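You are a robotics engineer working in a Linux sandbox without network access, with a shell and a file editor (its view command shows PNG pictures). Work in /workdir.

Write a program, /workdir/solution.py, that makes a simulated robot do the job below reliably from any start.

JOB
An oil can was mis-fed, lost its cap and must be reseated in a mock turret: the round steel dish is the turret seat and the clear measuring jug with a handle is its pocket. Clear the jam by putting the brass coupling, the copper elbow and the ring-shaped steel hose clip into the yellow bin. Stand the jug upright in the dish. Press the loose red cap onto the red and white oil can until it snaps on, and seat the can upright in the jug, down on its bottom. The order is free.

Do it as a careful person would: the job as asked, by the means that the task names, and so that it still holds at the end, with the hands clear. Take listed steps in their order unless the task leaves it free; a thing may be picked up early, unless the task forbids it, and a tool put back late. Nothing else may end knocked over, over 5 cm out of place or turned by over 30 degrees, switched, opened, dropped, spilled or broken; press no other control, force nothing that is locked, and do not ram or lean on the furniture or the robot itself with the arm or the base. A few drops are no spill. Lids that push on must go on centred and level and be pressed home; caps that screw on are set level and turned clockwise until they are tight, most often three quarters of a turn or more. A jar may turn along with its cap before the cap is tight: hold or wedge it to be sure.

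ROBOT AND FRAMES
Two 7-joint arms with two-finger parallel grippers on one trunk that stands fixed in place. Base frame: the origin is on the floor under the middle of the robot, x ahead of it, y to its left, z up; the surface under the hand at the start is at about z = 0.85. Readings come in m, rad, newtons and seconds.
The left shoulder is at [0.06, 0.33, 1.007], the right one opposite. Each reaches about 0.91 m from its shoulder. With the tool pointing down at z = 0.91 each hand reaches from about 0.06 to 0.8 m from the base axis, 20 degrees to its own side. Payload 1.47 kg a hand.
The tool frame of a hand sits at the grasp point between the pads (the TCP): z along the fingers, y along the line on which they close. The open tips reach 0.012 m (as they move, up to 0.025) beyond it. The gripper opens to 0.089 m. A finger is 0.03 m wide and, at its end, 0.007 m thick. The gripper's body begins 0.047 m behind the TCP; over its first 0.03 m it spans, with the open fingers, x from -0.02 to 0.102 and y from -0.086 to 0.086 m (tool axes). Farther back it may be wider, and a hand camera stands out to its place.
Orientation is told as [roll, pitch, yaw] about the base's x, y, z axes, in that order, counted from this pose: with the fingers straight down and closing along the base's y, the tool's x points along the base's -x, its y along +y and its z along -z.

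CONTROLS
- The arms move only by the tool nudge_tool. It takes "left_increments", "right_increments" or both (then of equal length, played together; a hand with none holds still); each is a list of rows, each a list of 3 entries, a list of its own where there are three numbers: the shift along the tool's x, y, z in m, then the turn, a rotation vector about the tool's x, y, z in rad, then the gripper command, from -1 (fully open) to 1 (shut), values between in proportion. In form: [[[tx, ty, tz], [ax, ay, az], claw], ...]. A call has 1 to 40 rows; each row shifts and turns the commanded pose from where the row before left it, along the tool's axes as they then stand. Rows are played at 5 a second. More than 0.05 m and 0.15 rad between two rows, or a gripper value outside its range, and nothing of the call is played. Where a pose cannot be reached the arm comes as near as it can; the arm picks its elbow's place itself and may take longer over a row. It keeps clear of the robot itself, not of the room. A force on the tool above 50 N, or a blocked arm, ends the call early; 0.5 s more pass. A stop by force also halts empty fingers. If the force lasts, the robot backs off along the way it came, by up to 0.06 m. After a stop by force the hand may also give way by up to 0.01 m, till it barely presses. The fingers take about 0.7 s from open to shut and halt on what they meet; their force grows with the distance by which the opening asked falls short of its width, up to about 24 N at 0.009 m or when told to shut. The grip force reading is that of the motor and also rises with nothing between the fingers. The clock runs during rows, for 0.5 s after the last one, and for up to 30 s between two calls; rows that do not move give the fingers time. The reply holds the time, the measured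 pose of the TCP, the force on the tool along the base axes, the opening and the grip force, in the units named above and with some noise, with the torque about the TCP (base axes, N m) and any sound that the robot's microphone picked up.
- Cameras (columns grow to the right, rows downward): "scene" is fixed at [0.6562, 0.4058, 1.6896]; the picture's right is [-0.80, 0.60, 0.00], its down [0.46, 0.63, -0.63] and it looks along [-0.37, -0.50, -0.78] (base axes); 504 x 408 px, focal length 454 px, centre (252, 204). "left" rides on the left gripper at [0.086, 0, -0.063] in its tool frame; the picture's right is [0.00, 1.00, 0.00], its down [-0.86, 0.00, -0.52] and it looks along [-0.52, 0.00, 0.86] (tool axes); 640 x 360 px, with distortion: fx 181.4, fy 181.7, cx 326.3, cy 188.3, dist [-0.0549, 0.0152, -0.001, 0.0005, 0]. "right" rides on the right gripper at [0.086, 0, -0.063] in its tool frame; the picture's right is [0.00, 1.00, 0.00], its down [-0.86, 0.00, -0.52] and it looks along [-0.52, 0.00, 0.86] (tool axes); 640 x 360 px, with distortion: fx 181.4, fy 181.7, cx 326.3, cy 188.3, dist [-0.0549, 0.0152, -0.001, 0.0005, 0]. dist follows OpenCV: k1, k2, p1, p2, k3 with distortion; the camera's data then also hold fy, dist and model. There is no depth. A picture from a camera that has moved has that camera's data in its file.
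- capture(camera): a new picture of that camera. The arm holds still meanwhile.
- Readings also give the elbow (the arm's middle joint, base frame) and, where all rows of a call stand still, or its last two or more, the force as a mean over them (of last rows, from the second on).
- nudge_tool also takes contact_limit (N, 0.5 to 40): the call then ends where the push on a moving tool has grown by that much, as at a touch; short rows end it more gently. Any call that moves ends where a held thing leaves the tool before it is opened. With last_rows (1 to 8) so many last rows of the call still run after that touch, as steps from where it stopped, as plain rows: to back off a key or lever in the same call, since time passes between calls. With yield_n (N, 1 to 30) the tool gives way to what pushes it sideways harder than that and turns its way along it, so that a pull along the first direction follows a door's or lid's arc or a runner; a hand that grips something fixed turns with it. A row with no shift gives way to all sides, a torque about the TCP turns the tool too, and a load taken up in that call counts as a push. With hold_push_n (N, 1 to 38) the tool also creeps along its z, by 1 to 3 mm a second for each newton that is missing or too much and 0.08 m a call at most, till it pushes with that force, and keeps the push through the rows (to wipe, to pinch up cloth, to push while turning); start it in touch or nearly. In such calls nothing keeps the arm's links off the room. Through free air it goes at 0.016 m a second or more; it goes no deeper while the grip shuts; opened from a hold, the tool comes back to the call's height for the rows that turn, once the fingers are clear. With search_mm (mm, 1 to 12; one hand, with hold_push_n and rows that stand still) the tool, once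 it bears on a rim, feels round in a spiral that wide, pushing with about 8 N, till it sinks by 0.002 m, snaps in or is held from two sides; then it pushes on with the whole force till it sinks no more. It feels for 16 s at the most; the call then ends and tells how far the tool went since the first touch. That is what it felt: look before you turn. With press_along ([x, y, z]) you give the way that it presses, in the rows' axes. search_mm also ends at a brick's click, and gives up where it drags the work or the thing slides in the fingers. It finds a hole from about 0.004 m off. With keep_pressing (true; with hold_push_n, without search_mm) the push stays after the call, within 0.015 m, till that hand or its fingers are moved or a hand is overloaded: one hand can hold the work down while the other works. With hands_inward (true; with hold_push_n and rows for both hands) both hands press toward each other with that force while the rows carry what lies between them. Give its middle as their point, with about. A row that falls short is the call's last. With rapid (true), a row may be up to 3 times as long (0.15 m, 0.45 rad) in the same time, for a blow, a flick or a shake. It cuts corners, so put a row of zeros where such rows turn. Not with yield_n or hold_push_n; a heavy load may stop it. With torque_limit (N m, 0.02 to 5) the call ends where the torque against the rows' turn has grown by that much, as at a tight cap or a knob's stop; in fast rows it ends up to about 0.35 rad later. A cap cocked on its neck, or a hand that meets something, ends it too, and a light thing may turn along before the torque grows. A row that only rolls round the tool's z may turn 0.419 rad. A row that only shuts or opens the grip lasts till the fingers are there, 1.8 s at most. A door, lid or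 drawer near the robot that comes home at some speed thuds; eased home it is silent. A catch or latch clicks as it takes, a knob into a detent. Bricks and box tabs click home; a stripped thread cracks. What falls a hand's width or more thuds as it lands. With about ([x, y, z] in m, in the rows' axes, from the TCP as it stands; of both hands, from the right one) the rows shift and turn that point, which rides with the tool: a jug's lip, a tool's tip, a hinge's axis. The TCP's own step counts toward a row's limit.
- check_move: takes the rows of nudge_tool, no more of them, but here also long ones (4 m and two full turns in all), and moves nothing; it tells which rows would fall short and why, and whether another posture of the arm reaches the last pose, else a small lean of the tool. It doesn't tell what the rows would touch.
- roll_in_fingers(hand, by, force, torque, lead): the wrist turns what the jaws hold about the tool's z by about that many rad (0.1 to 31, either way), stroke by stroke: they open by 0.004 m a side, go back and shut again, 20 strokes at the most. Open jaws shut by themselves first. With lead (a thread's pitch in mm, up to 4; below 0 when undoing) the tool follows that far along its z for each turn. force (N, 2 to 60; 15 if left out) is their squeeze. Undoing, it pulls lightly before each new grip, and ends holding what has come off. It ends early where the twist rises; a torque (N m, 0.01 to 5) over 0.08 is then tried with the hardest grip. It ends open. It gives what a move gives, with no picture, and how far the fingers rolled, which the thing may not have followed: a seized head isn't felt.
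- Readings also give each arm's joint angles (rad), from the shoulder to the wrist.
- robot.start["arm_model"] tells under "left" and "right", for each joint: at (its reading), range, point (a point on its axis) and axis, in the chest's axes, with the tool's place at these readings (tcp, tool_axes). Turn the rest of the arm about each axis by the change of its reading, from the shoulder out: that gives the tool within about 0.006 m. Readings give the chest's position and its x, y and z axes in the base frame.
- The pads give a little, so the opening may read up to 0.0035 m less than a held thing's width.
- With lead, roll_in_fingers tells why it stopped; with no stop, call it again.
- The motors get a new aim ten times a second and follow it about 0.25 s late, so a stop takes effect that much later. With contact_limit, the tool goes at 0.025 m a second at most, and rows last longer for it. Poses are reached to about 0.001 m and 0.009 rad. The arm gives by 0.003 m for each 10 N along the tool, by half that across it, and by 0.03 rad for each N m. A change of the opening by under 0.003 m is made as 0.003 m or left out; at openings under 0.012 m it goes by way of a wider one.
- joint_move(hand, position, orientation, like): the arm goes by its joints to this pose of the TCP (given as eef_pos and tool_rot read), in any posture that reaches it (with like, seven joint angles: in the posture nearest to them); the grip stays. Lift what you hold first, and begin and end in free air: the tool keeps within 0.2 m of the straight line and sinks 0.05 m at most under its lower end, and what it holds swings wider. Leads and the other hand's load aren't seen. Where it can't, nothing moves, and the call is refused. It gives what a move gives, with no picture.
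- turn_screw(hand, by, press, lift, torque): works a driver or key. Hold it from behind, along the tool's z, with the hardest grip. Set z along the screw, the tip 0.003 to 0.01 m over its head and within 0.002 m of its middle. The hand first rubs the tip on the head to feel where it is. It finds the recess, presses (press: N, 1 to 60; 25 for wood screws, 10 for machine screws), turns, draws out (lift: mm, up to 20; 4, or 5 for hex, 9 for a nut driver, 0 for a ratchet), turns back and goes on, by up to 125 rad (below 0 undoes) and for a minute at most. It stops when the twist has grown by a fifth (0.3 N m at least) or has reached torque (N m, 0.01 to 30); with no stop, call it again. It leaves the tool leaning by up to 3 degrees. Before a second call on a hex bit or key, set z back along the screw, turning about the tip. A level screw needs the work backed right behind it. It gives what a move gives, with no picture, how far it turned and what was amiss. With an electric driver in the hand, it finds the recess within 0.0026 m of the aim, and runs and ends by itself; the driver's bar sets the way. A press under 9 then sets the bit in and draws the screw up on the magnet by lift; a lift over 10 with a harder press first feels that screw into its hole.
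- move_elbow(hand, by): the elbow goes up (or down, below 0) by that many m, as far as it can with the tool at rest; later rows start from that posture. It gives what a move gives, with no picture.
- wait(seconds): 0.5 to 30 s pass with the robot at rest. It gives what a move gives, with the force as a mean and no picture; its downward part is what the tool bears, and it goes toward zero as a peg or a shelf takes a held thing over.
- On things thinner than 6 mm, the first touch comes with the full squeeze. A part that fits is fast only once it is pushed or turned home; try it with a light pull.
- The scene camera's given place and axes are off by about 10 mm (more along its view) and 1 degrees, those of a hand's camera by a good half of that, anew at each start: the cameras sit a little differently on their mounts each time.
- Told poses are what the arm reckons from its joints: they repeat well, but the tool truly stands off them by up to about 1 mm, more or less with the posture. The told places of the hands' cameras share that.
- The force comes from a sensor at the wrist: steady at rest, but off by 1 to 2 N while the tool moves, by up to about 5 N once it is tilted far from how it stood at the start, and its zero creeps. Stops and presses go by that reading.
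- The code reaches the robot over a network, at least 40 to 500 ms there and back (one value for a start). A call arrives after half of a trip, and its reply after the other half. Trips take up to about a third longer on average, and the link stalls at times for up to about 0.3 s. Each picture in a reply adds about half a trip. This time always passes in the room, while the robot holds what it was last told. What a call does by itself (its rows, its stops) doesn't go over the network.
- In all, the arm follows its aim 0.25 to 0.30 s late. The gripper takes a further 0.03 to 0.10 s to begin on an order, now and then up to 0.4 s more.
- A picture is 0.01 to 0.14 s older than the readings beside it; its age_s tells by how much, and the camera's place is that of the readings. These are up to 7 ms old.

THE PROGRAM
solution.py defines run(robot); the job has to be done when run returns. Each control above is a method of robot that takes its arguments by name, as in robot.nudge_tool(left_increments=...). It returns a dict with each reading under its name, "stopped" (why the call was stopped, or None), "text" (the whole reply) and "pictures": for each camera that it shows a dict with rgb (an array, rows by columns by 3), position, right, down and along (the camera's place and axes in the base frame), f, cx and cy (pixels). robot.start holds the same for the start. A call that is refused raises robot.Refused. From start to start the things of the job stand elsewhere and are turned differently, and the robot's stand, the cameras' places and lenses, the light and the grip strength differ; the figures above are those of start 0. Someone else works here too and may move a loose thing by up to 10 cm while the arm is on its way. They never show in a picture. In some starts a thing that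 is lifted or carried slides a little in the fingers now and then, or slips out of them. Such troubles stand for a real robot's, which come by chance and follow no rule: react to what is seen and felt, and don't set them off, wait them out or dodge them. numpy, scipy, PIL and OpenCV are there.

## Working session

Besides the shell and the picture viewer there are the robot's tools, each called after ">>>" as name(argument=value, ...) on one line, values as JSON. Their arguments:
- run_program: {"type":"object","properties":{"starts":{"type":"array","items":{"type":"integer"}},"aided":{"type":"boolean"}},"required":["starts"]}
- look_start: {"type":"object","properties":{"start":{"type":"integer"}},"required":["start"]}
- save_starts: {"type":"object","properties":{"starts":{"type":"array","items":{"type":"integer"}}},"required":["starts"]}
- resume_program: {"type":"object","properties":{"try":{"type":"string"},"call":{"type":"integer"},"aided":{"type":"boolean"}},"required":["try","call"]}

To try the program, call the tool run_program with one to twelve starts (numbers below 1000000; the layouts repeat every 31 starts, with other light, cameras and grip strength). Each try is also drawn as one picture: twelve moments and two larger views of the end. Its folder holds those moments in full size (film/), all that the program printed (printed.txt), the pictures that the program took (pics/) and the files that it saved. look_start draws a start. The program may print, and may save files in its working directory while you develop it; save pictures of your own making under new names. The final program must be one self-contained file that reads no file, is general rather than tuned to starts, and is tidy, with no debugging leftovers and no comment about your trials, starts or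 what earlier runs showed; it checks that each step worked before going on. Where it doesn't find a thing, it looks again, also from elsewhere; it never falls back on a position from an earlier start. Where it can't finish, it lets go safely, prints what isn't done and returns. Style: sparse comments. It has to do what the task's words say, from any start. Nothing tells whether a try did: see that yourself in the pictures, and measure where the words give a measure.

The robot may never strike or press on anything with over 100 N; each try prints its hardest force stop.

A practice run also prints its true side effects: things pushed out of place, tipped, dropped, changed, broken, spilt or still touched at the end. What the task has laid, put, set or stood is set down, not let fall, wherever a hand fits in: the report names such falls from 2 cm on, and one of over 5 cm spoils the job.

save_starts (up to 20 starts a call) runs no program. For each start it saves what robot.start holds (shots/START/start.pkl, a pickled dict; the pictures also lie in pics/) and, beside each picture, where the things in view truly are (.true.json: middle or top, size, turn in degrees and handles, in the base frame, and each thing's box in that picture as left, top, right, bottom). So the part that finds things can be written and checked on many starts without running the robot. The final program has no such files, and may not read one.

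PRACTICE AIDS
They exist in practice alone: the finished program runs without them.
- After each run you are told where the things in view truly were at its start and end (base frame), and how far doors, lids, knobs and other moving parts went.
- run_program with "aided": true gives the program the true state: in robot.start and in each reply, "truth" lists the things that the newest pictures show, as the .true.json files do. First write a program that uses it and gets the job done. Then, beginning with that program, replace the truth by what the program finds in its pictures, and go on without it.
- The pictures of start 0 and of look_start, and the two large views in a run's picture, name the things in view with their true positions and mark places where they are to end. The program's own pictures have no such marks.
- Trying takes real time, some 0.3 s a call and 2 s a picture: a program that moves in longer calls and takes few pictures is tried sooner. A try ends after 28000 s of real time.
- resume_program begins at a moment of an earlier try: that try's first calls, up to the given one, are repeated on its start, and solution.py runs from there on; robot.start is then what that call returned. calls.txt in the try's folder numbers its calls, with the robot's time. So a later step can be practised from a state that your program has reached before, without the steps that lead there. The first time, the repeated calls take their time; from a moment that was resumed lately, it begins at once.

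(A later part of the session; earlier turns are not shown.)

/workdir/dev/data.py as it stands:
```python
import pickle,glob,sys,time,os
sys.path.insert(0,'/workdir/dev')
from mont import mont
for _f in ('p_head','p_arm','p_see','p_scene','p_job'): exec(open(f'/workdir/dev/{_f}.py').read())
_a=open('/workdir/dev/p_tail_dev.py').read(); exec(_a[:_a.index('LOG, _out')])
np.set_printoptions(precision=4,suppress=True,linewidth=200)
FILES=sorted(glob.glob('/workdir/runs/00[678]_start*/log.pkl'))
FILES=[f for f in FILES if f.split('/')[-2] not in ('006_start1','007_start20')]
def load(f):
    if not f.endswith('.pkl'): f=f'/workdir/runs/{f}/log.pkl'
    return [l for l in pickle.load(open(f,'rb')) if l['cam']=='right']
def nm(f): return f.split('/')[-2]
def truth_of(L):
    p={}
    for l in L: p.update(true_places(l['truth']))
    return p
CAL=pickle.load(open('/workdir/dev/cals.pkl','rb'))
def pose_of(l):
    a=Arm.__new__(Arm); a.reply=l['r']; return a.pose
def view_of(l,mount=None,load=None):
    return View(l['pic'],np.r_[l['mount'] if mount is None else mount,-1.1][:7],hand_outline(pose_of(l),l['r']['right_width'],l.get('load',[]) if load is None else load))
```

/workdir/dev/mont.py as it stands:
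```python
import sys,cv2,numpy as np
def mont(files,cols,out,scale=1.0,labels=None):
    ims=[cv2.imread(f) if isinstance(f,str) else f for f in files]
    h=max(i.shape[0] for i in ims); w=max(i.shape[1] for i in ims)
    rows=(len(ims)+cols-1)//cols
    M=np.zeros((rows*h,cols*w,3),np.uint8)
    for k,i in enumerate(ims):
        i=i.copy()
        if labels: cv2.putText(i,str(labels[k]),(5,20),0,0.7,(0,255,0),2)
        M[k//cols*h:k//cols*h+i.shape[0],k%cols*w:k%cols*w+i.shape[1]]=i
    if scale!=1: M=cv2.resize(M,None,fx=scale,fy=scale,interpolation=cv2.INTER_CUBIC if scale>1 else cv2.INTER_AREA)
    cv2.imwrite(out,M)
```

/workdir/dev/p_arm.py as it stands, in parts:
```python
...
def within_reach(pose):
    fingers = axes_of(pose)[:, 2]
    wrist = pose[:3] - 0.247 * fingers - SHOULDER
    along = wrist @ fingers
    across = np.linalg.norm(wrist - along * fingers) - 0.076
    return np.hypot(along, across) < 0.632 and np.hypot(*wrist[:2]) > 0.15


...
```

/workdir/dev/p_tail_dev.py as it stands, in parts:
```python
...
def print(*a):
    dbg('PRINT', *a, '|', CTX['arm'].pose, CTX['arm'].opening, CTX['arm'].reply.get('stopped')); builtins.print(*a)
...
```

>>> run_program(starts=[1,2,1035,5,9,14], aided=true)

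```text
start 1: the program ran to its end; ended at 331 s after 149 calls; force stops 0; side effects: none; picture: runs/028_start1/film.png
truly, at the start (base frame, m): fluxed brass coupling middle [0.327, -0.151, 0.878], turned 0.0 degrees; parts bin middle [0.302, -0.349, 0.912], turned -175.0 degrees; copper elbow middle [0.327, -0.093, 0.876], turned 0.0 degrees; hose clip middle [0.551, -0.244, 0.856], turned -145.0 degrees; measuring jug middle [0.32, 0.159, 0.922], turned 10.0 degrees; steel parts dish middle [0.327, -0.121, 0.871], turned 0.0 degrees; penetrating oil can middle [0.483, 0.129, 0.931], turned -79.0 degrees; copper pipe offcut middle [0.33, -0.365, 0.862], turned 92.0 degrees; copper pipe offcut middle [0.312, -0.378, 0.862], turned 95.0 degrees; copper pipe offcut middle [0.279, -0.369, 0.862], turned 98.0 degrees; lid middle [0.31, 0.0, 0.873], turned 0.0 degrees; parts bin middle [0.56, -0.528, 0.912], turned -90.0 degrees; washer middle [0.567, -0.499, 0.855], turned 0.0 degrees; washer middle [0.511, -0.53, 0.855], turned 0.0 degrees
truly, at the end (base frame, m): fluxed brass coupling middle [0.321, -0.297, 0.892], turned 14.0 degrees; parts bin middle [0.302, -0.349, 0.912], turned -175.0 degrees; copper elbow middle [0.327, -0.298, 0.866], turned 104.0 degrees; hose clip middle [0.551, -0.244, 0.856], turned -145.0 degrees; measuring jug middle [0.339, -0.118, 0.936], turned 10.0 degrees; steel parts dish middle [0.327, -0.122, 0.871], turned 0.0 degrees; penetrating oil can middle [0.325, -0.121, 0.949], turned -80.0 degrees; lid middle [0.325, -0.121, 1.021], turned 5.0 degrees; copper pipe offcut middle [0.279, -0.369, 0.862], turned 98.0 degrees; copper pipe offcut middle [0.331, -0.371, 0.862], turned 91.0 degrees; copper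 pipe offcut middle [0.312, -0.378, 0.862], turned 95.0 degrees; kitchen scale tare button middle [0.334, 0.425, 0.869], slid to -0.0 (shut 0.0, open 0.002); washing-up liquid middle [0.62, 0.04, 0.962], turned -90.0 degrees; kitchen scale middle [0.42, 0.48, 0.859], turned -90.0 degrees
truly, parts that move: kitchen scale tare button slides from 0 (shut) to 2 (open) mm: -0 at the start, -0 to -0 on the way, -0 at the end
clear coupling: the fingers did not get all the way down
cap can: DROPPED
Done.

start 2: the program ran to its end; ended at 306 s after 147 calls; force stops 0; side effects: none; picture: runs/028_start2/film.png
truly, at the start (base frame, m): fluxed brass coupling middle [0.364, -0.281, 0.878], turned 91.0 degrees; parts bin middle [0.352, -0.49, 0.912], turned 90.0 degrees; copper elbow middle [0.306, -0.283, 0.876], turned 91.0 degrees; hose clip middle [0.489, -0.331, 0.856], turned -87.0 degrees; measuring jug middle [0.332, 0.14, 0.922], turned 7.0 degrees; steel parts dish middle [0.334, -0.282, 0.871], turned 91.0 degrees; penetrating oil can middle [0.525, -0.246, 0.931], turned -88.0 degrees; lid middle [0.36, -0.1, 0.873], turned 0.0 degrees; copper pipe offcut middle [0.334, -0.465, 0.862], turned 3.0 degrees; copper pipe offcut middle [0.322, -0.497, 0.862], turned 0.0 degrees; copper pipe offcut middle [0.334, -0.517, 0.862], turned -3.0 degrees; washing-up liquid middle [0.67, -0.06, 0.962], turned -90.0 degrees
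truly, at the end (base frame, m): fluxed brass coupling middle [0.392, -0.515, 0.868], turned 89.0 degrees; parts bin middle [0.352, -0.49, 0.912], turned 90.0 degrees; copper elbow middle [0.398, -0.453, 0.866], turned 172.0 degrees; hose clip middle [0.489, -0.331, 0.856], turned -87.0 degrees; measuring jug middle [0.348, -0.282, 0.936], turned 8.0 degrees; steel parts dish middle [0.334, -0.282, 0.871], turned 92.0 degrees; penetrating oil can middle [0.329, -0.281, 0.949], turned -87.0 degrees; lid middle [0.329, -0.281, 1.021], turned 9.0 degrees; copper pipe offcut middle [0.334, -0.465, 0.862], turned 3.0 degrees; copper pipe offcut middle [0.317, -0.497, 0.862], turned 0.0 degrees; copper pipe offcut middle [0.33, -0.517, 0.862], turned -2.0 degrees; kitchen scale tare button middle [0.384, 0.325, 0.869], slid to -0.0 (shut 0.0, open 0.002); lab beaker middle [0.68, -0.2, 0.897], turned 0.0 degrees; kitchen scale middle [0.47, 0.38, 0.859], turned -90.0 degrees
truly, parts that move: kitchen scale tare button slides from 0 (shut) to 2 (open) mm: -0 at the start, -0 to -0 on the way, -0 at the end
clear coupling: the fingers did not get all the way down
cap can: DROPPED
Done.

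start 1035: the program ran to its end; ended at 391 s after 189 calls; force stops 0; side effects: none; picture: runs/028_start1035/film.png
truly, at the start (base frame, m): fluxed brass coupling middle [0.432, -0.319, 0.878], turned 107.0 degrees; parts bin middle [0.393, -0.582, 0.912], turned -26.0 degrees; copper elbow middle [0.376, -0.336, 0.876], turned 107.0 degrees; hose clip middle [0.566, -0.348, 0.856], turned 79.0 degrees; measuring jug middle [0.51, 0.054, 0.922], turned 14.0 degrees; steel parts dish middle [0.403, -0.328, 0.871], turned 107.0 degrees; penetrating oil can middle [0.685, -0.432, 0.931], turned -150.0 degrees; lid middle [0.41, -0.1, 0.873], turned 0.0 degrees
truly, at the end (base frame, m): fluxed brass coupling middle [0.35, -0.615, 0.868], turned 4.0 degrees; parts bin middle [0.393, -0.582, 0.912], turned -26.0 degrees; copper elbow middle [0.401, -0.637, 0.866], turned 50.0 degrees; hose clip middle [0.566, -0.348, 0.856], turned 79.0 degrees; measuring jug middle [0.417, -0.322, 0.936], turned 13.0 degrees; steel parts dish middle [0.403, -0.328, 0.871], turned 107.0 degrees; penetrating oil can middle [0.406, -0.324, 0.949], turned -149.0 degrees; lid middle [0.406, -0.324, 1.021], turned 11.0 degrees; copper pipe offcut middle [0.377, -0.554, 0.862], turned -119.0 degrees; copper pipe offcut middle [0.4, -0.552, 0.862], turned -116.0 degrees; copper pipe offcut middle [0.423, -0.577, 0.862], turned -113.0 degrees; kitchen scale tare button middle [0.434, 0.325, 0.869], slid to -0.0 (shut 0.0, open 0.002)
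truly, parts that move: kitchen scale tare button slides from 0 (shut) to 2 (open) mm: -0 at the start, -0 to -0 on the way, -0 at the end
clear coupling: the fingers did not get all the way down
cap can: DROPPED
cap can: the cap is not where it was seen
Done.

start 5: the program ran to its end; ended at 465 s after 199 calls; force stops 0; side effects: oil spray/cap on the floor; oil spray/cap was dropped, not set down; picture: runs/028_start5/film.png
truly, at the start (base frame, m): fluxed brass coupling middle [0.38, -0.3, 0.878], turned 166.0 degrees; parts bin middle [0.374, -0.572, 0.912], turned 15.0 degrees; copper elbow middle [0.366, -0.356, 0.876], turned 166.0 degrees; hose clip middle [0.58, -0.352, 0.856], turned 126.0 degrees; measuring jug middle [0.388, 0.141, 0.922], turned 132.0 degrees; steel parts dish middle [0.373, -0.329, 0.871], turned 166.0 degrees; penetrating oil can middle [0.49, -0.09, 0.931], turned 58.0 degrees; lid middle [0.36, -0.1, 0.873], turned 0.0 degrees; washing-up liquid middle [0.67, -0.06, 0.962], turned -90.0 degrees
truly, at the end (base frame, m): fluxed brass coupling middle [0.367, -0.627, 0.868], turned 15.0 degrees; parts bin middle [0.374, -0.572, 0.912], turned 15.0 degrees; copper elbow middle [0.415, -0.606, 0.866], turned 95.0 degrees; hose clip middle [0.58, -0.352, 0.856], turned 126.0 degrees; measuring jug middle [0.366, -0.319, 0.936], turned 132.0 degrees; steel parts dish middle [0.373, -0.329, 0.871], turned 166.0 degrees; penetrating oil can middle [0.49, -0.09, 0.931], turned 58.0 degrees; washing-up liquid middle [0.67, -0.06, 0.962], turned -90.0 degrees; funnel middle [0.69, 0.14, 0.912], turned 30.0 degrees; lab beaker middle [0.801, -0.2, 0.897], turned 0.0 degrees; stirring rod middle [0.69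, 0.27, 0.853], turned 0.0 degrees; kitchen scale tare button middle [0.384, 0.325, 0.869], slid to -0.0 (shut 0.0, open 0.002); kitchen scale middle [0.47, 0.38, 0.859], turned -90.0 degrees
truly, parts that move: kitchen scale tare button slides from 0 (shut) to 2 (open) mm: -0 at the start, -0 to -0 on the way, -0 at the end
clear coupling: the coupling has moved
clear coupling: the fingers did not get all the way down
cap can: DROPPED
cap can: the cap is not where it was seen
cap can: the cap is nowhere to be seen
cap can: the cap is nowhere to be seen
cap can: the arm fell short
cap can: the arm fell short
cap can: the arm fell short
cap can: stopped in row 6 (right hand): the arm was blocked (upper arm on something outside); the commanded pose is now the measured one
cap can: the arm fell short
Not done: the cap is not on the can; the can is not seated in the jug.

start 9: the program ran to its end; ended at 300 s after 152 calls; force stops 0; side effects: none; picture: runs/028_start9/film.png
truly, at the start (base frame, m): fluxed brass coupling middle [0.354, -0.215, 0.878], turned 158.0 degrees; parts bin middle [0.42, -0.43, 0.912], turned 90.0 degrees; copper elbow middle [0.333, -0.269, 0.876], turned 158.0 degrees; hose clip middle [0.493, -0.209, 0.856], turned -17.0 degrees; measuring jug middle [0.351, 0.124, 0.922], turned -96.0 degrees; steel parts dish middle [0.343, -0.243, 0.871], turned 158.0 degrees; penetrating oil can middle [0.469, 0.012, 0.931], turned -89.0 degrees; washing-up liquid middle [0.67, -0.06, 0.962], turned -90.0 degrees; funnel middle [0.69, 0.14, 0.912], turned 30.0 degrees; lid middle [0.36, -0.1, 0.873], turned 0.0 degrees
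truly, at the end (base frame, m): fluxed brass coupling middle [0.47, -0.455, 0.868], turned 90.0 degrees; parts bin middle [0.42, -0.43, 0.912], turned 90.0 degrees; copper elbow middle [0.469, -0.399, 0.866], turned 166.0 degrees; hose clip middle [0.493, -0.209, 0.856], turned -17.0 degrees; measuring jug middle [0.346, -0.258, 0.936], turned -96.0 degrees; steel parts dish middle [0.343, -0.243, 0.871], turned 159.0 degrees; penetrating oil can middle [0.347, -0.245, 0.949], turned -89.0 degrees; lid middle [0.347, -0.245, 1.021], turned 1.0 degrees; copper pipe offcut middle [0.402, -0.405, 0.862], turned 3.0 degrees; copper pipe offcut middle [0.39, -0.437, 0.862], turned 0.0 degrees; copper pipe offcut middle [0.402, -0.457, 0.862], turned -3.0 degrees; kitchen scale tare button middle [0.384, 0.325, 0.869], slid to -0.0 (shut 0.0, open 0.002); kitchen scale middle [0.47, 0.38, 0.859], turned -90.0 degrees
truly, parts that move: kitchen scale tare button slides from 0 (shut) to 2 (open) mm: -0 at the start, -0 to -0 on the way, -0 at the end
clear coupling: the fingers did not get all the way down
cap can: DROPPED
Done.

start 14: the program ran to its end; ended at 395 s after 164 calls; force stops 0; side effects: none; picture: runs/028_start14/film.png
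truly, at the start (base frame, m): fluxed brass coupling middle [0.587, -0.284, 0.878], turned 52.0 degrees; parts bin middle [0.57, -0.463, 0.912], turned 90.0 degrees; copper elbow middle [0.541, -0.248, 0.876], turned 52.0 degrees; hose clip middle [0.753, -0.392, 0.856], turned -114.0 degrees; measuring jug middle [0.476, 0.066, 0.922], turned -88.0 degrees; steel parts dish middle [0.563, -0.265, 0.871], turned 52.0 degrees; penetrating oil can middle [0.708, -0.003, 0.931], turned 69.0 degrees; lid middle [0.51, -0.1, 0.873], turned 0.0 degrees
truly, at the end (base frame, m): fluxed brass coupling middle [0.617, -0.489, 0.868], turned -89.0 degrees; parts bin middle [0.57, -0.463, 0.912], turned 90.0 degrees; copper elbow middle [0.617, -0.431, 0.866], turned 168.0 degrees; hose clip middle [0.753, -0.392, 0.856], turned -114.0 degrees; measuring jug middle [0.566, -0.278, 0.936], turned -88.0 degrees; steel parts dish middle [0.563, -0.265, 0.871], turned 52.0 degrees; penetrating oil can middle [0.568, -0.262, 0.949], turned 68.0 degrees; lid middle [0.568, -0.262, 1.021], turned 111.0 degrees; copper pipe offcut middle [0.552, -0.438, 0.862], turned 3.0 degrees; copper pipe offcut middle [0.54, -0.47, 0.862], turned 0.0 degrees; copper pipe offcut middle [0.552, -0.49, 0.862], turned -3.0 degrees; washing-up liquid middle [0.82, -0.06, 0.962], turned -90.0 degrees
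truly, parts that move: kitchen scale tare button slides from 0 (shut) to 2 (open) mm: -0 at the start, -0 to -0 on the way, -0 at the end
cap can: DROPPED
Done.
```

```bash
cd /workdir; awk '/DROPPED/{f=1} f' runs/028_start5/dbg.txt | grep -v "find \(dish\|bin\|jug\|beaker\|can\|bottle\)" | cut -c1-190 | head -50; for s in 1 2 1035 9 14; do echo "== $s"; awk '/DROPPED/{f=1} /STEP seat/{f=0} f' runs/028_start$s/dbg.txt | grep "fallen\|TIPPED\|PRINT\|take\|set_down\|STOP" | cut -c1-130| awk '{k=$1} /fallen/{if(k==p)next} {p=k; print}'; done
```

```text
 304.8 PRINT cap can: DROPPED | [ 0.3823 -0.0964  1.1109 -0.7856  0.004  -0.007 ] 0.0881 None
 304.8   choose [ 0.3823 -0.0964  0.8741  2.618   0.      0.    ]
 313.8   find cap n1 pic 36 0.25 [ 0.2705 -0.0244  0.    ] err -112.5 73.6 0 0.25 0.25 0.21S 0.21S 0.21S
 313.8   choose [ 0.3823 -0.0964  0.8741  2.618   0.      0.    ]
 317.8   find cap n1 pic 37 0.45 [ 0.5166 -0.2316  0.    ] err 133.6 -133.6 0 0.25 0.25 0.21S 0.21S 0.21S
 317.8 PRINT cap can: the cap is not where it was seen | [ 0.3905 -0.1529  0.9804  1.7136  0.002   0.002 ] 0.0848 None
 344.1   find cap n7 pic 44 0.47 [ 0.6874 -0.0195  0.    ] err 304.4 78.5 0 0.46 0.45 0.36S 0.36S 0.31S 0.01S 0.01S 0.01 0.01
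 344.1 PRINT cap can: the cap is nowhere to be seen | [ 0.4507 -0.332   1.1493 -1.8331  0.176   0.003 ] 0.0196 None
 380.2   find cap n7 pic 51 0.57 [ 0.5755 -0.5949  0.    ] err 192.5 -496.9 0 0.45 0.45 0.43S 0.41S 0.39S 0.01S 0.01 0.00S 0.00
 380.2 PRINT cap can: the cap is nowhere to be seen | [ 0.4839 -0.3993  1.1495 -2.0975  0.183   0.0059] 0.0196 None
 410.8   STOP stopped in row 8 (right hand): the arm was blocked; the commanded pose is now the measured one
 416.2   find cap n6 pic 57 0.63 [ 0.6602 -0.0255  0.    ] err 277.2 72.5 0 0.44 0.42 0.35S 0.31S 0.29S 0.00S 0.00S 0.00 0.00
 416.2   choose [ 0.6602 -0.0255  0.8768 -0.5236  0.2094  0.    ]
 425.3 PRINT cap can: the arm fell short | [ 0.5951 -0.0604  1.1544  0.1164  0.1262 -0.0565] 0.0856 None
 425.3   choose [ 0.6602 -0.0255  0.8768  0.2618  0.2094  0.    ]
 427.0 PRINT cap can: the arm fell short | [ 0.595  -0.0592  1.1536  0.1184  0.1242 -0.0576] 0.0852 None
 441.4   find cap n7 pic 64 0.85 [ 0.6736 -0.0256  0.    ] err 290.6 72.4 0 0.57 0.56 0.50S 0.48S 0.43S
 441.4   choose [ 0.6736 -0.0256  0.8768  1.309   0.2094  0.    ]
 452.6 PRINT cap can: the arm fell short | [ 0.665  -0.0551  1.1169  1.1279  0.194  -0.0137] 0.0848 None
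 452.6   choose [ 0.6736 -0.0256  0.8785  0.7854  0.4189  0.    ]
 452.6   STOP stopped in row 6 (right hand): the arm was blocked (upper arm on something outside); the commanded pose is now the measured one
 455.8 PRINT cap can: stopped in row 6 (right hand): the arm was blocked (upper arm on something outside); the commanded pose is now the measured one | [ 0.6462 -0.0603  1.1339  0.9704  0.29
 455.8   choose [ 0.6736 -0.0256  0.8768  1.309   0.2094  0.    ]
 461.5 PRINT cap can: the arm fell short | [ 0.6509 -0.0178  1.115   1.2531  0.222  -0.0068] 0.0848 None
 461.5 STEP stand_clear
 463.8 STEP stand_clear
 465.0 PRINT Not done: the cap is not on the can; the can is not seated in the jug. | [ 0.6499 -0.0185  1.1172  1.2521  0.222  -0.0068] 0.0848 None
== 1
 263.3 PRINT cap can: DROPPED | [ 0.3665  0.0432  1.0755 -0.6906  0.004   0.007 ] 0.0879 None
 265.4   fallen cap 1.78 [ 0.3389  0.0662 -0.1874] true [0.34   0.066  0.1047]
 268.6   fallen cap 2.00 [ 0.3393  0.0659 -0.2125] true [0.34   0.066  0.1047]
 275.8   fallen cap 1.39 [0.3383 0.0665 0.0011] true [0.34   0.066  0.1047]
 282.4 take cap 0.0652
 294.9 set_down True [ 0.0005 -0.0016  0.0013 -0.0004 -0.     -0.002 ]
 305.8 take cap 0.0647
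== 2
 241.3 PRINT cap can: DROPPED | [ 0.4326 -0.1652  1.1075  0.2576  0.009   0.002 ] 0.0884 None
 245.6   fallen cap 1.83 [ 0.5086 -0.1397 -0.0291] true [ 0.508  -0.14    0.0873]
 249.9   fallen cap 2.00 [ 0.5078 -0.1399  0.0469] true [ 0.508  -0.14    0.0873]
 257.4   fallen cap 1.61 [ 0.5077 -0.1399  0.1046] true [ 0.508  -0.14    0.0873]
 264.0 take cap 0.0656
 275.8 set_down True [0.0013 0.0002 0.0021 0.002  0.001  0.007 ]
 284.3 take cap 0.0652
== 1035
 229.6 PRINT cap can: DROPPED | [ 0.5013 -0.2109  1.1103  0.2546  0.      0.    ] 0.0884 None
 239.2 PRINT cap can: the cap is not where it was seen | [ 0.4482 -0.2022  1.0521 -0.1444  0.417  -0.0018] 0.0856 None
 280.2   fallen upturned cap 1.32 [ 0.6655 -0.1588  0.56  ] true [ 0.667  -0.158  -2.5831]
 287.3   fallen upturned cap 1.59 [ 0.6644 -0.1579 -0.0312] true [ 0.667  -0.158  -2.5831]
 290.9   fallen upturned cap 0.82 [ 0.6648 -0.1579  0.0033] true [ 0.667  -0.158  -2.5831]
 293.0 take cap 0.066
 301.9 set_down True [ 0.0006 -0.0021  0.0012 -0.0013 -0.0022  0.0015]
 304.9 TIPPED lying cap
 308.5   fallen lying cap 1.61 [ 0.4173 -0.0921  0.5623] true [ 0.419  -0.091  -0.9948]
 314.5   fallen lying cap 1.39 [ 0.4162 -0.092   0.5807] true [ 0.419  -0.091  -0.9948]
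 318.1   fallen lying cap 1.17 [ 0.4162 -0.0927  0.5722] true [ 0.419  -0.091  -0.9948]
 321.4 take cap 0.0656
 329.1 set_down True [ 0.0006  0.0008  0.0013 -0.005   0.0018 -0.0022]
 332.2 TIPPED cap
 335.0   fallen cap 2.00 [ 0.4194 -0.0926  0.169 ] true [ 0.42   -0.092  -0.0873]
 341.3   fallen cap 1.67 [ 0.4184 -0.0929  0.0044] true [ 0.42   -0.092  -0.0873]
 347.2 take cap 0.0648
 360.3 set_down True [ 0.0002 -0.0004  0.002  -0.0026 -0.      0.001 ]
 368.8 take cap 0.0648
== 9
 235.5 PRINT cap can: DROPPED | [ 0.4049 -0.0511  1.1124 -0.7816 -0.     -0.003 ] 0.088 None
 241.7   fallen cap 1.83 [ 0.4084 -0.1158  0.38  ] true [ 0.409  -0.116   0.0175]
 247.2   fallen cap 1.61 [ 0.409  -0.1157 -0.143 ] true [ 0.409  -0.116   0.0175]
 253.7   fallen cap 1.06 [ 0.4084 -0.1158  0.2327] true [ 0.409  -0.116   0.0175]
 259.0 take cap 0.0652
 269.9 set_down True [-0.0006 -0.0008  0.0008  0.002  -0.002  -0.002 ]
 277.9 take cap 0.0652
== 14
 251.2 PRINT cap can: DROPPED | [ 0.5412 -0.0862  1.037  -1.3266 -0.002  -0.007 ] 0.088 None
 254.1   fallen upturned cap 1.36 [ 0.5665 -0.1547  0.4106] true [ 0.566  -0.153   0.5411]
 258.2   fallen upturned cap 1.45 [ 0.566  -0.1534  0.5243] true [ 0.566  -0.153   0.5411]
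 266.0   fallen upturned cap 1.50 [ 0.5649 -0.1516 -0.0403] true [ 0.566  -0.153   0.5411]
 269.9   fallen upturned cap 1.00 [ 0.5649 -0.1519 -0.0421] true [ 0.566  -0.153   0.5411]
 273.0 take cap 0.066
 288.0 set_down True [-0.0011  0.0003  0.0009  0.0031 -0.0032 -0.0022]
 291.6 TIPPED lying cap
 295.6   fallen lying cap 1.89 [ 0.4191 -0.0984  0.5847] true [ 0.421  -0.097   2.1642]
 302.9   fallen lying cap 1.39 [ 0.4182 -0.0992  0.5826] true [ 0.421  -0.097   2.1642]
 307.2   fallen lying cap 1.17 [ 0.4176 -0.0992  0.5825] true [ 0.421  -0.097   2.1642]
 310.5 take cap 0.0649
 318.9 set_down True [ 0.0007 -0.0002  0.0018 -0.0017  0.0038  0.0015]
 322.4 TIPPED cap
 325.9   fallen cap 2.00 [ 0.419  -0.0934 -0.1414] true [ 0.42   -0.092   1.9548]
 333.5   fallen cap 1.56 [ 0.418  -0.0936 -0.1108] true [ 0.42   -0.092   1.9548]
 338.1   fallen cap 1.17 [ 0.4176 -0.0937  0.1314] true [ 0.42   -0.092   1.9548]
 341.5 take cap 0.0651
 355.8 set_down True [ 0.0002 -0.0002  0.0002 -0.0008  0.     -0.0018]
 368.7 take cap 0.0651
```

View /workdir/runs/028_start5/film.png

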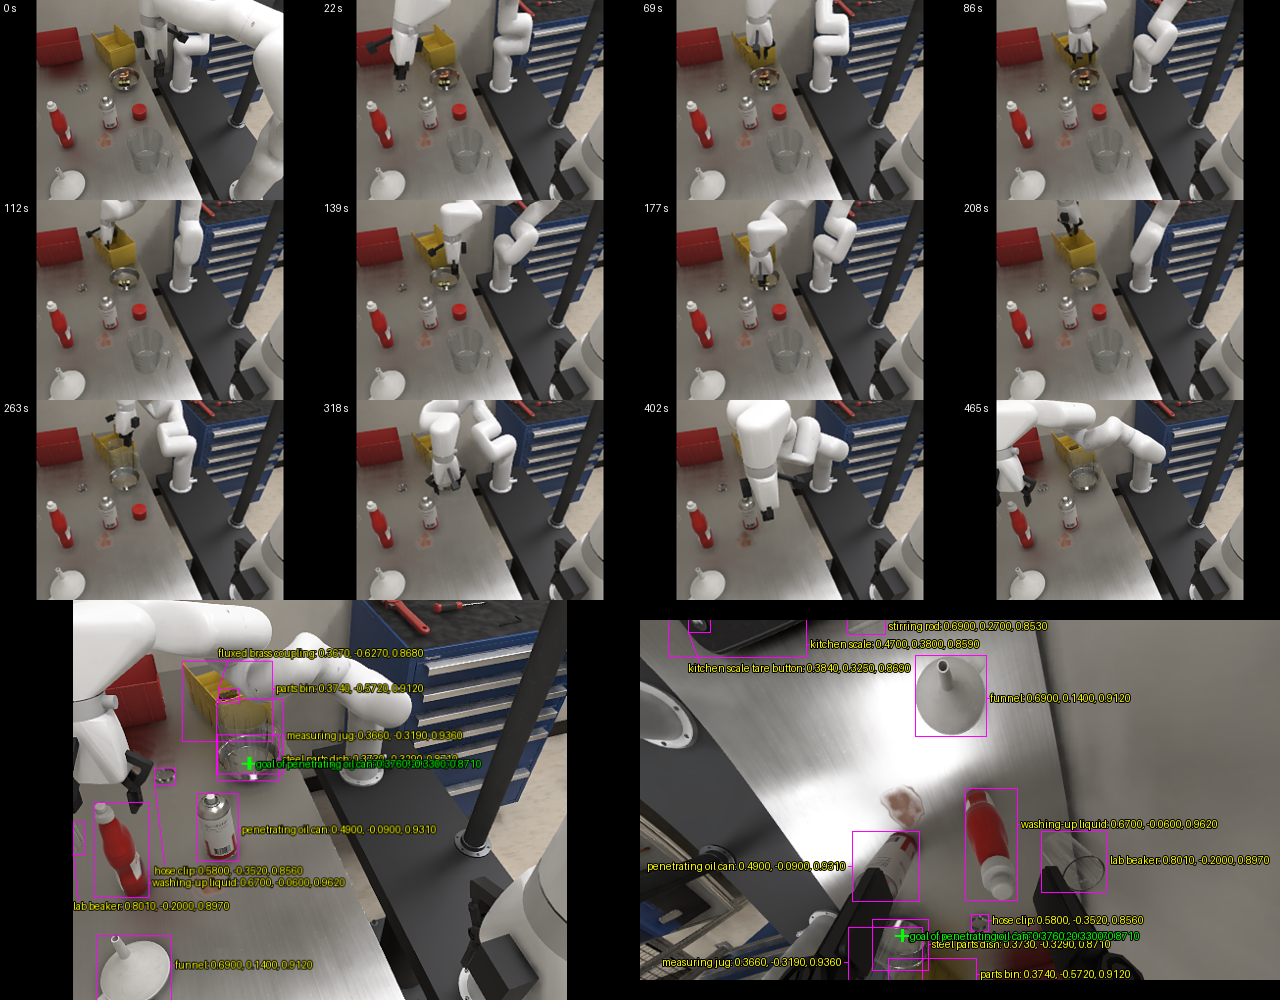

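```bash
cd /workdir/dev; python - <<'E'
from data import *
L=load('028_start5')
for i,l in enumerate(L):
    if i<7 or i>36: print(i,'%.0f'%l['r']['time'],pose_of(l),np.array(l['r']['right_elbow']),np.round(l['r']['right_joint angles'],2))
E
ls ../runs/028_start5/film; ls ../shots | head -50 | tr '\n' ' '
```

```text
0 8 [ 0.42   -0.4005  1.1496  2.2636  0.004  -0.004 ] [ 0.0129 -0.4329  1.282 ] [ 0.83 -0.51 -0.72  1.84 -0.32  1.69 -2.13]
1 11 [ 0.4183 -0.1197  1.1484  3.0616 -0.004   0.006 ] [ 0.0771 -0.3549  1.3031] [ 1.14 -0.21 -0.52  1.71 -0.11  1.62 -2.43]
2 14 [0.4204 0.1002 1.1518 3.1436 0.     0.    ] [ 0.1482 -0.1861  1.2519] [ 1.17  0.44 -0.48  0.96  0.2   1.78 -2.37]
3 18 [0.4205 0.1003 1.1491 1.5616 0.002  0.    ] [ 0.1381 -0.177   1.2501] [ 1.29  0.47 -0.7   0.97  0.3   1.78 -0.84]
4 22 [ 0.5511 -0.0998  1.1485  0.1753  0.346   0.0019] [ 0.103  -0.3191  1.3012] [ 1.35 -0.05 -0.85  1.67 -0.16  1.18  0.36]
5 26 [ 0.601  -0.3598  1.1506  0.0016  0.351   0.    ] [ 0.0991 -0.3798  1.298 ] [ 1.32 -0.19 -1.26  1.68 -0.21  1.17  0.08]
6 30 [ 0.481  -0.3605  1.1509 -1.5669  0.176  -0.002 ] [ 0.0721 -0.378   1.3012] [ 0.96 -0.24 -0.78  1.68 -0.34  1.66  1.74]
37 318 [ 0.3905 -0.1529  0.9804  1.7136  0.002   0.002 ] [ 0.2011 -0.5311  1.176 ] [-1.15  1.04  2.07  2.26 -0.86  1.57 -0.47]
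38 322 [ 0.3905 -0.3742  1.1496  1.9996  0.003  -0.    ] [ 0.147  -0.58    1.1439] [-1.36  1.23  2.46  1.82 -0.86  2.24 -1.12]
39 325 [ 0.3888 -0.0915  1.1498  2.7996  0.002   0.005 ] [ 0.2611 -0.433   1.2008] [-0.66  0.96  2.2   1.65 -0.82  2.02 -1.43]
40 328 [ 0.3898  0.1256  1.1507  2.8786 -0.002  -0.004 ] [ 0.249  -0.2179  1.2071] [ 0.29  0.82  1.6   0.9  -0.95  2.02 -1.52]
41 332 [ 0.3901  0.1274  1.1497  1.3126  0.005  -0.005 ] [ 0.2382 -0.2209  1.22  ] [ 0.3   0.73  1.41  0.92 -0.79  1.94 -0.01]
42 337 [ 0.5195 -0.0727  1.1507 -0.0879  0.347   0.0019] [ 0.168  -0.3811  1.2799] [-0.88  0.42  1.82  1.62 -0.7   1.44  1.03]
43 340 [ 0.5705 -0.3335  1.1506 -0.2616  0.347   0.    ] [ 0.1321 -0.497   1.243 ] [-1.43  0.72  2.03  1.72 -0.9   1.52  0.84]
44 344 [ 0.4507 -0.332   1.1493 -1.8331  0.176   0.003 ] [ 0.081  -0.435   1.2848] [-1.78  0.45  2.21  1.71 -0.5   1.81  2.25]
45 358 [ 0.4233 -0.4401  1.1511  1.7436 -0.002  -0.002 ] [ 0.1661 -0.5821  1.125 ] [-1.3   1.3   2.47  1.68 -1.05  2.37 -1.01]
46 361 [ 0.4237 -0.1606  1.1494  2.5276  0.003   0.002 ] [ 0.2782 -0.4621  1.1608] [-0.7   1.14  2.31  1.64 -0.97  2.2  -1.22]
47 364 [ 0.4225  0.0598  1.1506  2.6196 -0.003   0.002 ] [ 0.2831 -0.274   1.1959] [ 0.03  0.92  1.88  1.09 -1.06  2.09 -1.26]
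48 368 [0.4233 0.0614 1.1493 1.0436 0.     0.    ] [ 0.2649 -0.2811  1.2171] [-0.01  0.8   1.7   1.11 -0.88  1.97  0.25]
49 373 [ 0.5544 -0.1388  1.1486 -0.3419  0.345   0.0047] [ 0.209  -0.4162  1.25  ] [-0.82  0.65  1.85  1.56 -0.96  1.65  1.27]
50 376 [ 0.6036 -0.4006  1.1513 -0.5226  0.349   0.0028] [ 0.166  -0.507   1.2219] [-1.27  0.82  1.93  1.54 -1.09  1.67  1.  ]
51 380 [ 0.4839 -0.3993  1.1495 -2.0975  0.183   0.0059] [ 0.1179 -0.4601  1.2693] [-1.51  0.53  1.92  1.54 -0.64  1.9   2.42]
52 395 [ 0.444  -0.369   1.1507  2.2706  0.007  -0.006 ] [ 0.228  -0.5511  1.1151] [-1.03  1.34  2.5   1.65 -1.1   2.43 -1.32]
53 398 [ 0.4446 -0.0871  1.1486  3.0566  0.002   0.005 ] [ 0.3118 -0.3861  1.155 ] [-0.38  1.16  2.26  1.44 -1.14  2.26 -1.69]
54 402 [ 0.4442  0.1211  1.15    3.1316  0.     -0.002 ] [ 0.218  -0.1519  1.1859] [ 0.62  0.94  1.7   0.38 -1.42  2.2  -2.03]
55 406 [ 0.442   0.1297  1.1479  1.6195  0.005  -0.012 ] [ 0.213  -0.1461  1.184 ] [ 0.66  0.94  1.68  0.35 -1.42  2.18 -0.53]
56 411 [ 0.5867 -0.0528  1.1603  0.2078  0.1212 -0.0556] [ 0.2039 -0.219   1.2418] [ 0.56  0.83  2.82 -0.08 -2.94  2.14  0.26]
57 416 [ 0.5933 -0.0659  1.162   0.1535  0.1242 -0.0566] [ 0.207  -0.2199  1.2411] [ 0.54  0.83  2.78 -0.07 -2.92  2.15  0.29]
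58 429 [ 0.5941 -0.0616  1.1549  0.1363  0.1172 -0.0536] [ 0.2089 -0.217   1.239 ] [ 0.55  0.84  2.77 -0.07 -2.9   2.14  0.31]
59 431 [ 0.5928 -0.0619  1.1554  0.1589  0.1152 -0.0576] [ 0.207  -0.2171  1.2401] [ 0.55  0.83  2.77 -0.08 -2.9   2.14  0.29]
60 433 [ 0.5892 -0.0571  1.156   0.2253  0.1032 -0.0607] [ 0.2081 -0.211   1.236 ] [ 0.56  0.85  2.69 -0.06 -2.82  2.16  0.23]
61 435 [ 0.5824 -0.0507  1.1572  0.2678  0.0982 -0.0587] [ 0.2031 -0.21    1.239 ] [ 0.57  0.84  2.69 -0.07 -2.81  2.16  0.21]
62 437 [ 0.5823 -0.051   1.158   0.2669  0.0962 -0.0587] [ 0.2039 -0.21    1.2379] [ 0.57  0.84  2.69 -0.06 -2.81  2.17  0.21]
63 439 [ 0.5831 -0.0547  1.1591  0.258   0.0962 -0.0577] [ 0.2052 -0.2111  1.238 ] [ 0.56  0.84  2.69 -0.06 -2.81  2.17  0.21]
64 441 [ 0.5829 -0.0575  1.1594  0.2318  0.0891 -0.0538] [ 0.206  -0.212   1.2379] [ 0.56  0.84  2.69 -0.05 -2.8   2.18  0.23]
00_0s.png
01_22s.png
02_69s.png
03_86s.png
04_112s.png
05_139s.png
06_177s.png
07_208s.png
08_263s.png
09_318s.png
10_402s.png
11_465s.png
0 1 10 11 12 13 14 15 16 17 18 19 2 20 21 22 23 24 25 27 28 29 3 30 31 32 33 34 35 36 37 38 39 4 5 6 7 8 9 
```

```bash
cd /workdir; grep -H -B3 "left the tool" runs/0*/dbg.txt | grep -v "find\|fit_" | cut -c1-170 | head -40; grep -l slipped runs/0*/printed.txt | tr '\n' ' '; cd dev; python - <<'E'
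from data import *
out=[]
for f in sorted(glob.glob('/workdir/runs/0[12]*/log.pkl')):
    L=load(f)
    if not L: continue
    j=[(l['r']['right_joint angles'][3],i) for i,l in enumerate(L)]
    out.append((round(min(j)[0],2),nm(f),min(j)[1]))
print(len(out),sorted(out)[:16])
E
```

```text
runs/007_start12/dbg.txt-   choose [ 0.432 -0.319  0.893 -1.274  0.     0.   ] 1.03
runs/007_start12/dbg.txt-   choose [ 0.432 -0.319  0.893 -1.274  0.     0.   ] 1.01
runs/007_start12/dbg.txt-   choose [ 0.342 -0.611  0.887 -3.334  0.227  0.   ] 2.68
runs/007_start12/dbg.txt:SETBACK coupling it slipped out of the fingers 102.7 stopped in row 5 (right hand): the held thing left the tool; the commanded pose is now the m
--
runs/007_start20/dbg.txt-   choose [ 0.352 -0.177  0.893  1.553  0.     0.   ] 1.04
runs/007_start20/dbg.txt-   choose [ 0.352 -0.177  0.893  1.553  0.     0.   ] 1.0
runs/007_start20/dbg.txt-   choose [ 0.295 -0.441  0.887 -3.019  0.227  0.   ] 2.5
runs/007_start20/dbg.txt:SETBACK coupling it slipped out of the fingers 86.5 stopped in row 7 (right hand): the held thing left the tool; the commanded pose is now the me
--
runs/008_start42/dbg.txt-   choose [ 0.541 -0.292  0.875  0.209  0.     0.   ] 0.87
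runs/008_start42/dbg.txt-   choose [ 0.541 -0.292  0.875  0.209  0.     0.   ] 0.82
runs/008_start42/dbg.txt-   choose [ 0.42  -0.407  0.886  1.309  0.227  0.   ] 0.42
runs/008_start42/dbg.txt:SETBACK clip it slipped out of the fingers 33.7 stopped in row 9 (right hand): the held thing left the tool; the commanded pose is now the measur
--
runs/008_start42/dbg.txt-   choose [ 0.572 -0.327  0.875 -1.693  0.     0.   ] 0.82
runs/008_start42/dbg.txt-   choose [ 0.572 -0.327  0.875 -1.693  0.     0.   ] 0.82
runs/008_start42/dbg.txt-   choose [ 0.411 -0.473  0.886 -1.571  0.227  0.   ] 0.91
runs/008_start42/dbg.txt:SETBACK clip it slipped out of the fingers 65.9 stopped in row 5 (right hand): the held thing left the tool; the commanded pose is now the measur
--
runs/012_start28/dbg.txt- 143.3 take coupling 0.0307
runs/012_start28/dbg.txt- 143.3   choose [ 0.2759 -0.4437  0.8866 -3.1241  0.2269  0.    ]
runs/012_start28/dbg.txt: 143.3   STOP stopped in row 5 (right hand): the held thing left the tool; the commanded pose is now the measured one
runs/012_start28/dbg.txt: 144.9 PRINT clear coupling: it slipped out of the fingers | [ 0.3461 -0.2369  0.9957 -0.0456  0.008   0.002 ] 0.0 stopped in row 5 (right hand):
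--
runs/013_start34/dbg.txt-  70.8 take clip 0.0413
runs/013_start34/dbg.txt-  70.8   choose [ 0.5071 -0.4074  0.8858  1.8326  0.2269  0.    ]
runs/013_start34/dbg.txt:  70.8   STOP stopped in row 10 (right hand): the held thing left the tool; the commanded pose is now the measured one
runs/013_start34/dbg.txt-  70.8   heard thud [ 0.5751 -0.29    0.9997] [0.1, -0.5, -0.3]
runs/013_start34/dbg.txt:  73.8 PRINT clear clip: it slipped out of the fingers | [ 0.5751 -0.29    0.9997  1.7368  0.104   0.002 ] 0.0 stopped in row 10 (right hand): th
--
runs/013_start34/dbg.txt- 225.6 take cap 0.0653
runs/013_start34/dbg.txt- 225.6   choose [ 0.5111 -0.0399  1.0053  1.3106 -0.002   0.002 ]
runs/013_start34/dbg.txt: 225.6   STOP stopped in row 6 (right hand): the held thing left the tool; the commanded pose is now the measured one
runs/013_start34/dbg.txt: 227.5 PRINT cap can: it slipped out of the fingers | [ 0.3618 -0.0521  1.004   1.3086 -0.004   0.003 ] 0.0 stopped in row 6 (right hand): the he
--
runs/013_start35/dbg.txt-  73.0   choose [ 0.5841 -0.2736  0.8792  2.1817  0.6283  0.    ]
runs/013_start35/dbg.txt:  82.4   STOP stopped in row 3 (right hand): the held thing left the tool; the commanded pose is now the measured one
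runs/013_start35/dbg.txt:  85.0 PRINT clear clip: it slipped out of the fingers | [ 0.5846 -0.2748  0.8803  2.1886  0.628   0.    ] 0.0 stopped in row 3 (right hand): the
--
runs/006_start0/printed.txt runs/007_start20/printed.txt runs/012_start28/printed.txt runs/013_start34/printed.txt runs/013_start35/printed.txt runs/013_start51/printed.txt runs/013_start58/printed.txt runs/013_start76/printed.txt runs/016_start1007/printed.txt runs/017_start2/printed.txt runs/020_start35/printed.txt runs/020_start52/printed.txt runs/025_start1026/printed.txt runs/025_start1027/printed.txt runs/025_start1035/printed.txt 84 [(-0.08, '028_start5', 56), (0.31, '013_start76', 22), (0.31, '018_start22', 17), (0.32, '019_start52', 66), (0.33, '027_start1031', 103), (0.35, '017_start1', 35), (0.35, '027_start2', 200), (0.37, '013_start58', 32), (0.37, '017_start3', 36), (0.37, '017_start4', 40), (0.37, '017_start5', 37), (0.37, '018_start29', 14), (0.37, '018_start6', 13), (0.38, '013_start56', 81), (0.38, '020_start52', 135), (0.38, '027_start1', 65)]
```

```bash
cd /workdir/dev; python - <<'E'
from data import *
import collections
C=collections.Counter()
for f in sorted(glob.glob('/workdir/runs/0[12]*/log.pkl')):
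    if '028_start5' in f: continue
    for i,l in enumerate(load(f)):
        j=l['r']['right_joint angles'][3]; p=pose_of(l)
        if j<0.75:
            if abs(p[2]-1.15)<0.01 and p[1]>0.05 and p[0]<0.48: C[tuple(p[:2].round(2))]+=1
            else: print(nm(f),i,j,p,within_reach(p))
print(C)
E
```

```text
013_start76 19 0.325 [ 0.719  -0.4552  1.1278 -0.528   0.211   0.0029] False
013_start76 20 0.353 [ 0.718  -0.4548  1.13   -0.526   0.211   0.0029] False
013_start76 21 0.37 [ 0.7174 -0.4555  1.1318 -0.5277  0.213   0.0039] False
013_start76 22 0.309 [ 0.7158 -0.4552  1.1338 -0.5265  0.215   0.0049] False
013_start76 23 0.339 [ 0.715  -0.4563  1.136  -0.5265  0.215   0.0049] False
013_start76 24 0.424 [ 0.7131 -0.4549  1.1432 -0.5258  0.223   0.0078] False
013_start76 25 0.445 [ 0.7125 -0.4546  1.1434 -0.5246  0.222   0.0088] False
017_start1 35 0.354 [ 0.4773 -0.1153  1.102   0.0036 -0.73    0.    ] False
017_start1 36 0.365 [ 0.477  -0.1156  1.1031  0.0023 -0.731   0.0015] False
017_start1 37 0.367 [ 0.4768 -0.1155  1.1042  0.0016 -0.73    0.0022] False
017_start1 38 0.37 [ 0.476  -0.1154  1.1059  0.0016 -0.73    0.0022] False
017_start1 39 0.37 [ 0.4757 -0.1158  1.107   0.0003 -0.728   0.0037] False
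017_start1 40 0.372 [ 0.475  -0.1159  1.1091 -0.0011 -0.726   0.0052] False
017_start1 41 0.372 [ 0.4747 -0.1158  1.1107 -0.0024 -0.725   0.0067] False
017_start3 35 0.379 [ 0.5648 -0.2066  1.1498 -0.7387 -0.541   0.0034] False
017_start3 36 0.372 [ 0.5613 -0.2054  1.1475 -0.6851 -0.533   0.0043] False
017_start3 37 0.379 [ 0.5591 -0.2036  1.149  -0.6681 -0.529   0.0078] False
017_start4 38 0.382 [ 0.5053 -0.3236  1.1073 -0.0083 -0.733   0.0052] False
017_start4 39 0.377 [ 0.505  -0.3238  1.1083 -0.0083 -0.731   0.0052] False
017_start4 40 0.374 [ 0.5043 -0.324   1.1103 -0.0069 -0.728   0.0037] False
017_start4 41 0.374 [ 0.5035 -0.3234  1.1122 -0.0062 -0.726   0.0052] False
017_start4 42 0.374 [ 0.5034 -0.3235  1.1131 -0.0082 -0.726   0.0052] False
017_start4 43 0.375 [ 0.5024 -0.3235  1.1145 -0.0069 -0.726   0.0037] False
017_start4 44 0.377 [ 0.5008 -0.324   1.1172 -0.0069 -0.726   0.0037] False
017_start5 35 0.405 [ 0.4978 -0.4017  1.11   -0.2459 -0.74    0.0015] False
017_start5 36 0.396 [ 0.4977 -0.4014  1.1111 -0.2459 -0.738   0.0015] False
017_start5 37 0.367 [ 0.4973 -0.4012  1.1118 -0.2459 -0.736   0.0015] False
017_start5 38 0.377 [ 0.4969 -0.4009  1.1131 -0.2459 -0.736   0.0015] False
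017_start5 39 0.38 [ 0.4962 -0.4006  1.1137 -0.2439 -0.736   0.0015] False
017_start5 40 0.38 [ 0.4959 -0.4006  1.1148 -0.2439 -0.735   0.0015] False
017_start5 41 0.382 [ 0.4958 -0.4008  1.1164 -0.2436 -0.731   0.    ] False
018_start22 12 0.394 [ 0.468  -0.148   1.1145  0.2276 -0.73    0.0067] False
018_start22 13 0.396 [ 0.4669 -0.1481  1.1162  0.2296 -0.731   0.0067] False
018_start22 14 0.398 [ 0.4658 -0.1483  1.118   0.2296 -0.731   0.0067] False
018_start22 15 0.347 [ 0.4649 -0.1492  1.1192  0.2296 -0.731   0.0067] False
018_start22 16 0.358 [ 0.4638 -0.1493  1.1211  0.2296 -0.731   0.0067] False
018_start22 17 0.309 [ 0.463  -0.1507  1.1224  0.2213 -0.731   0.006 ] False
018_start22 18 0.372 [ 0.4627 -0.1508  1.1242  0.2203 -0.731   0.006 ] False
018_start29 12 0.454 [ 0.5818 -0.1624  1.1498 -0.9114 -0.663   0.0024] False
018_start29 13 0.422 [ 0.5789 -0.1624  1.1503 -0.8876 -0.657   0.004 ] False
018_start29 14 0.368 [ 0.5783 -0.1615  1.1486 -0.8806 -0.657   0.004 ] False
018_start29 15 0.417 [ 0.5761 -0.1596  1.1494 -0.8727 -0.658   0.004 ] False
018_start6 12 0.407 [ 0.5793 -0.3095  1.1485 -1.012  -0.665  -0.0008] False
018_start6 13 0.37 [ 0.5785 -0.309   1.1484 -1.0024 -0.665  -0.0016] False
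018_start6 14 0.396 [ 0.5775 -0.307   1.1489 -0.9946 -0.665   0.    ] False
027_start2 192 0.663 [ 0.5129  0.0145  1.0741 -1.3031  0.838  -0.0013] False
027_start2 195 0.412 [ 0.6412 -0.0463  1.0682 -0.7856  0.005  -0.002 ] False
027_start2 197 0.625 [ 0.5132  0.0127  1.0744 -1.3126  0.836   0.    ] False
027_start2 200 0.349 [ 0.6413 -0.0465  1.0687 -0.7836  0.002   0.002 ] False
027_start2 283 0.649 [ 0.5043 -0.1115  1.1478  0.4631  0.258  -0.0058] True
027_start2 284 0.695 [ 0.5392 -0.1829  1.1492  0.139   0.295  -0.0019] True
Counter({(np.float64(0.44), np.float64(0.13)): 10, (np.float64(0.41), np.float64(0.14)): 8, (np.float64(0.44), np.float64(0.12)): 6, (np.float64(0.45), np.float64(0.12)): 2, (np.float64(0.46), np.float64(0.11)): 2, (np.float64(0.43), np.float64(0.13)): 1, (np.float64(0.43), np.float64(0.14)): 1})
```

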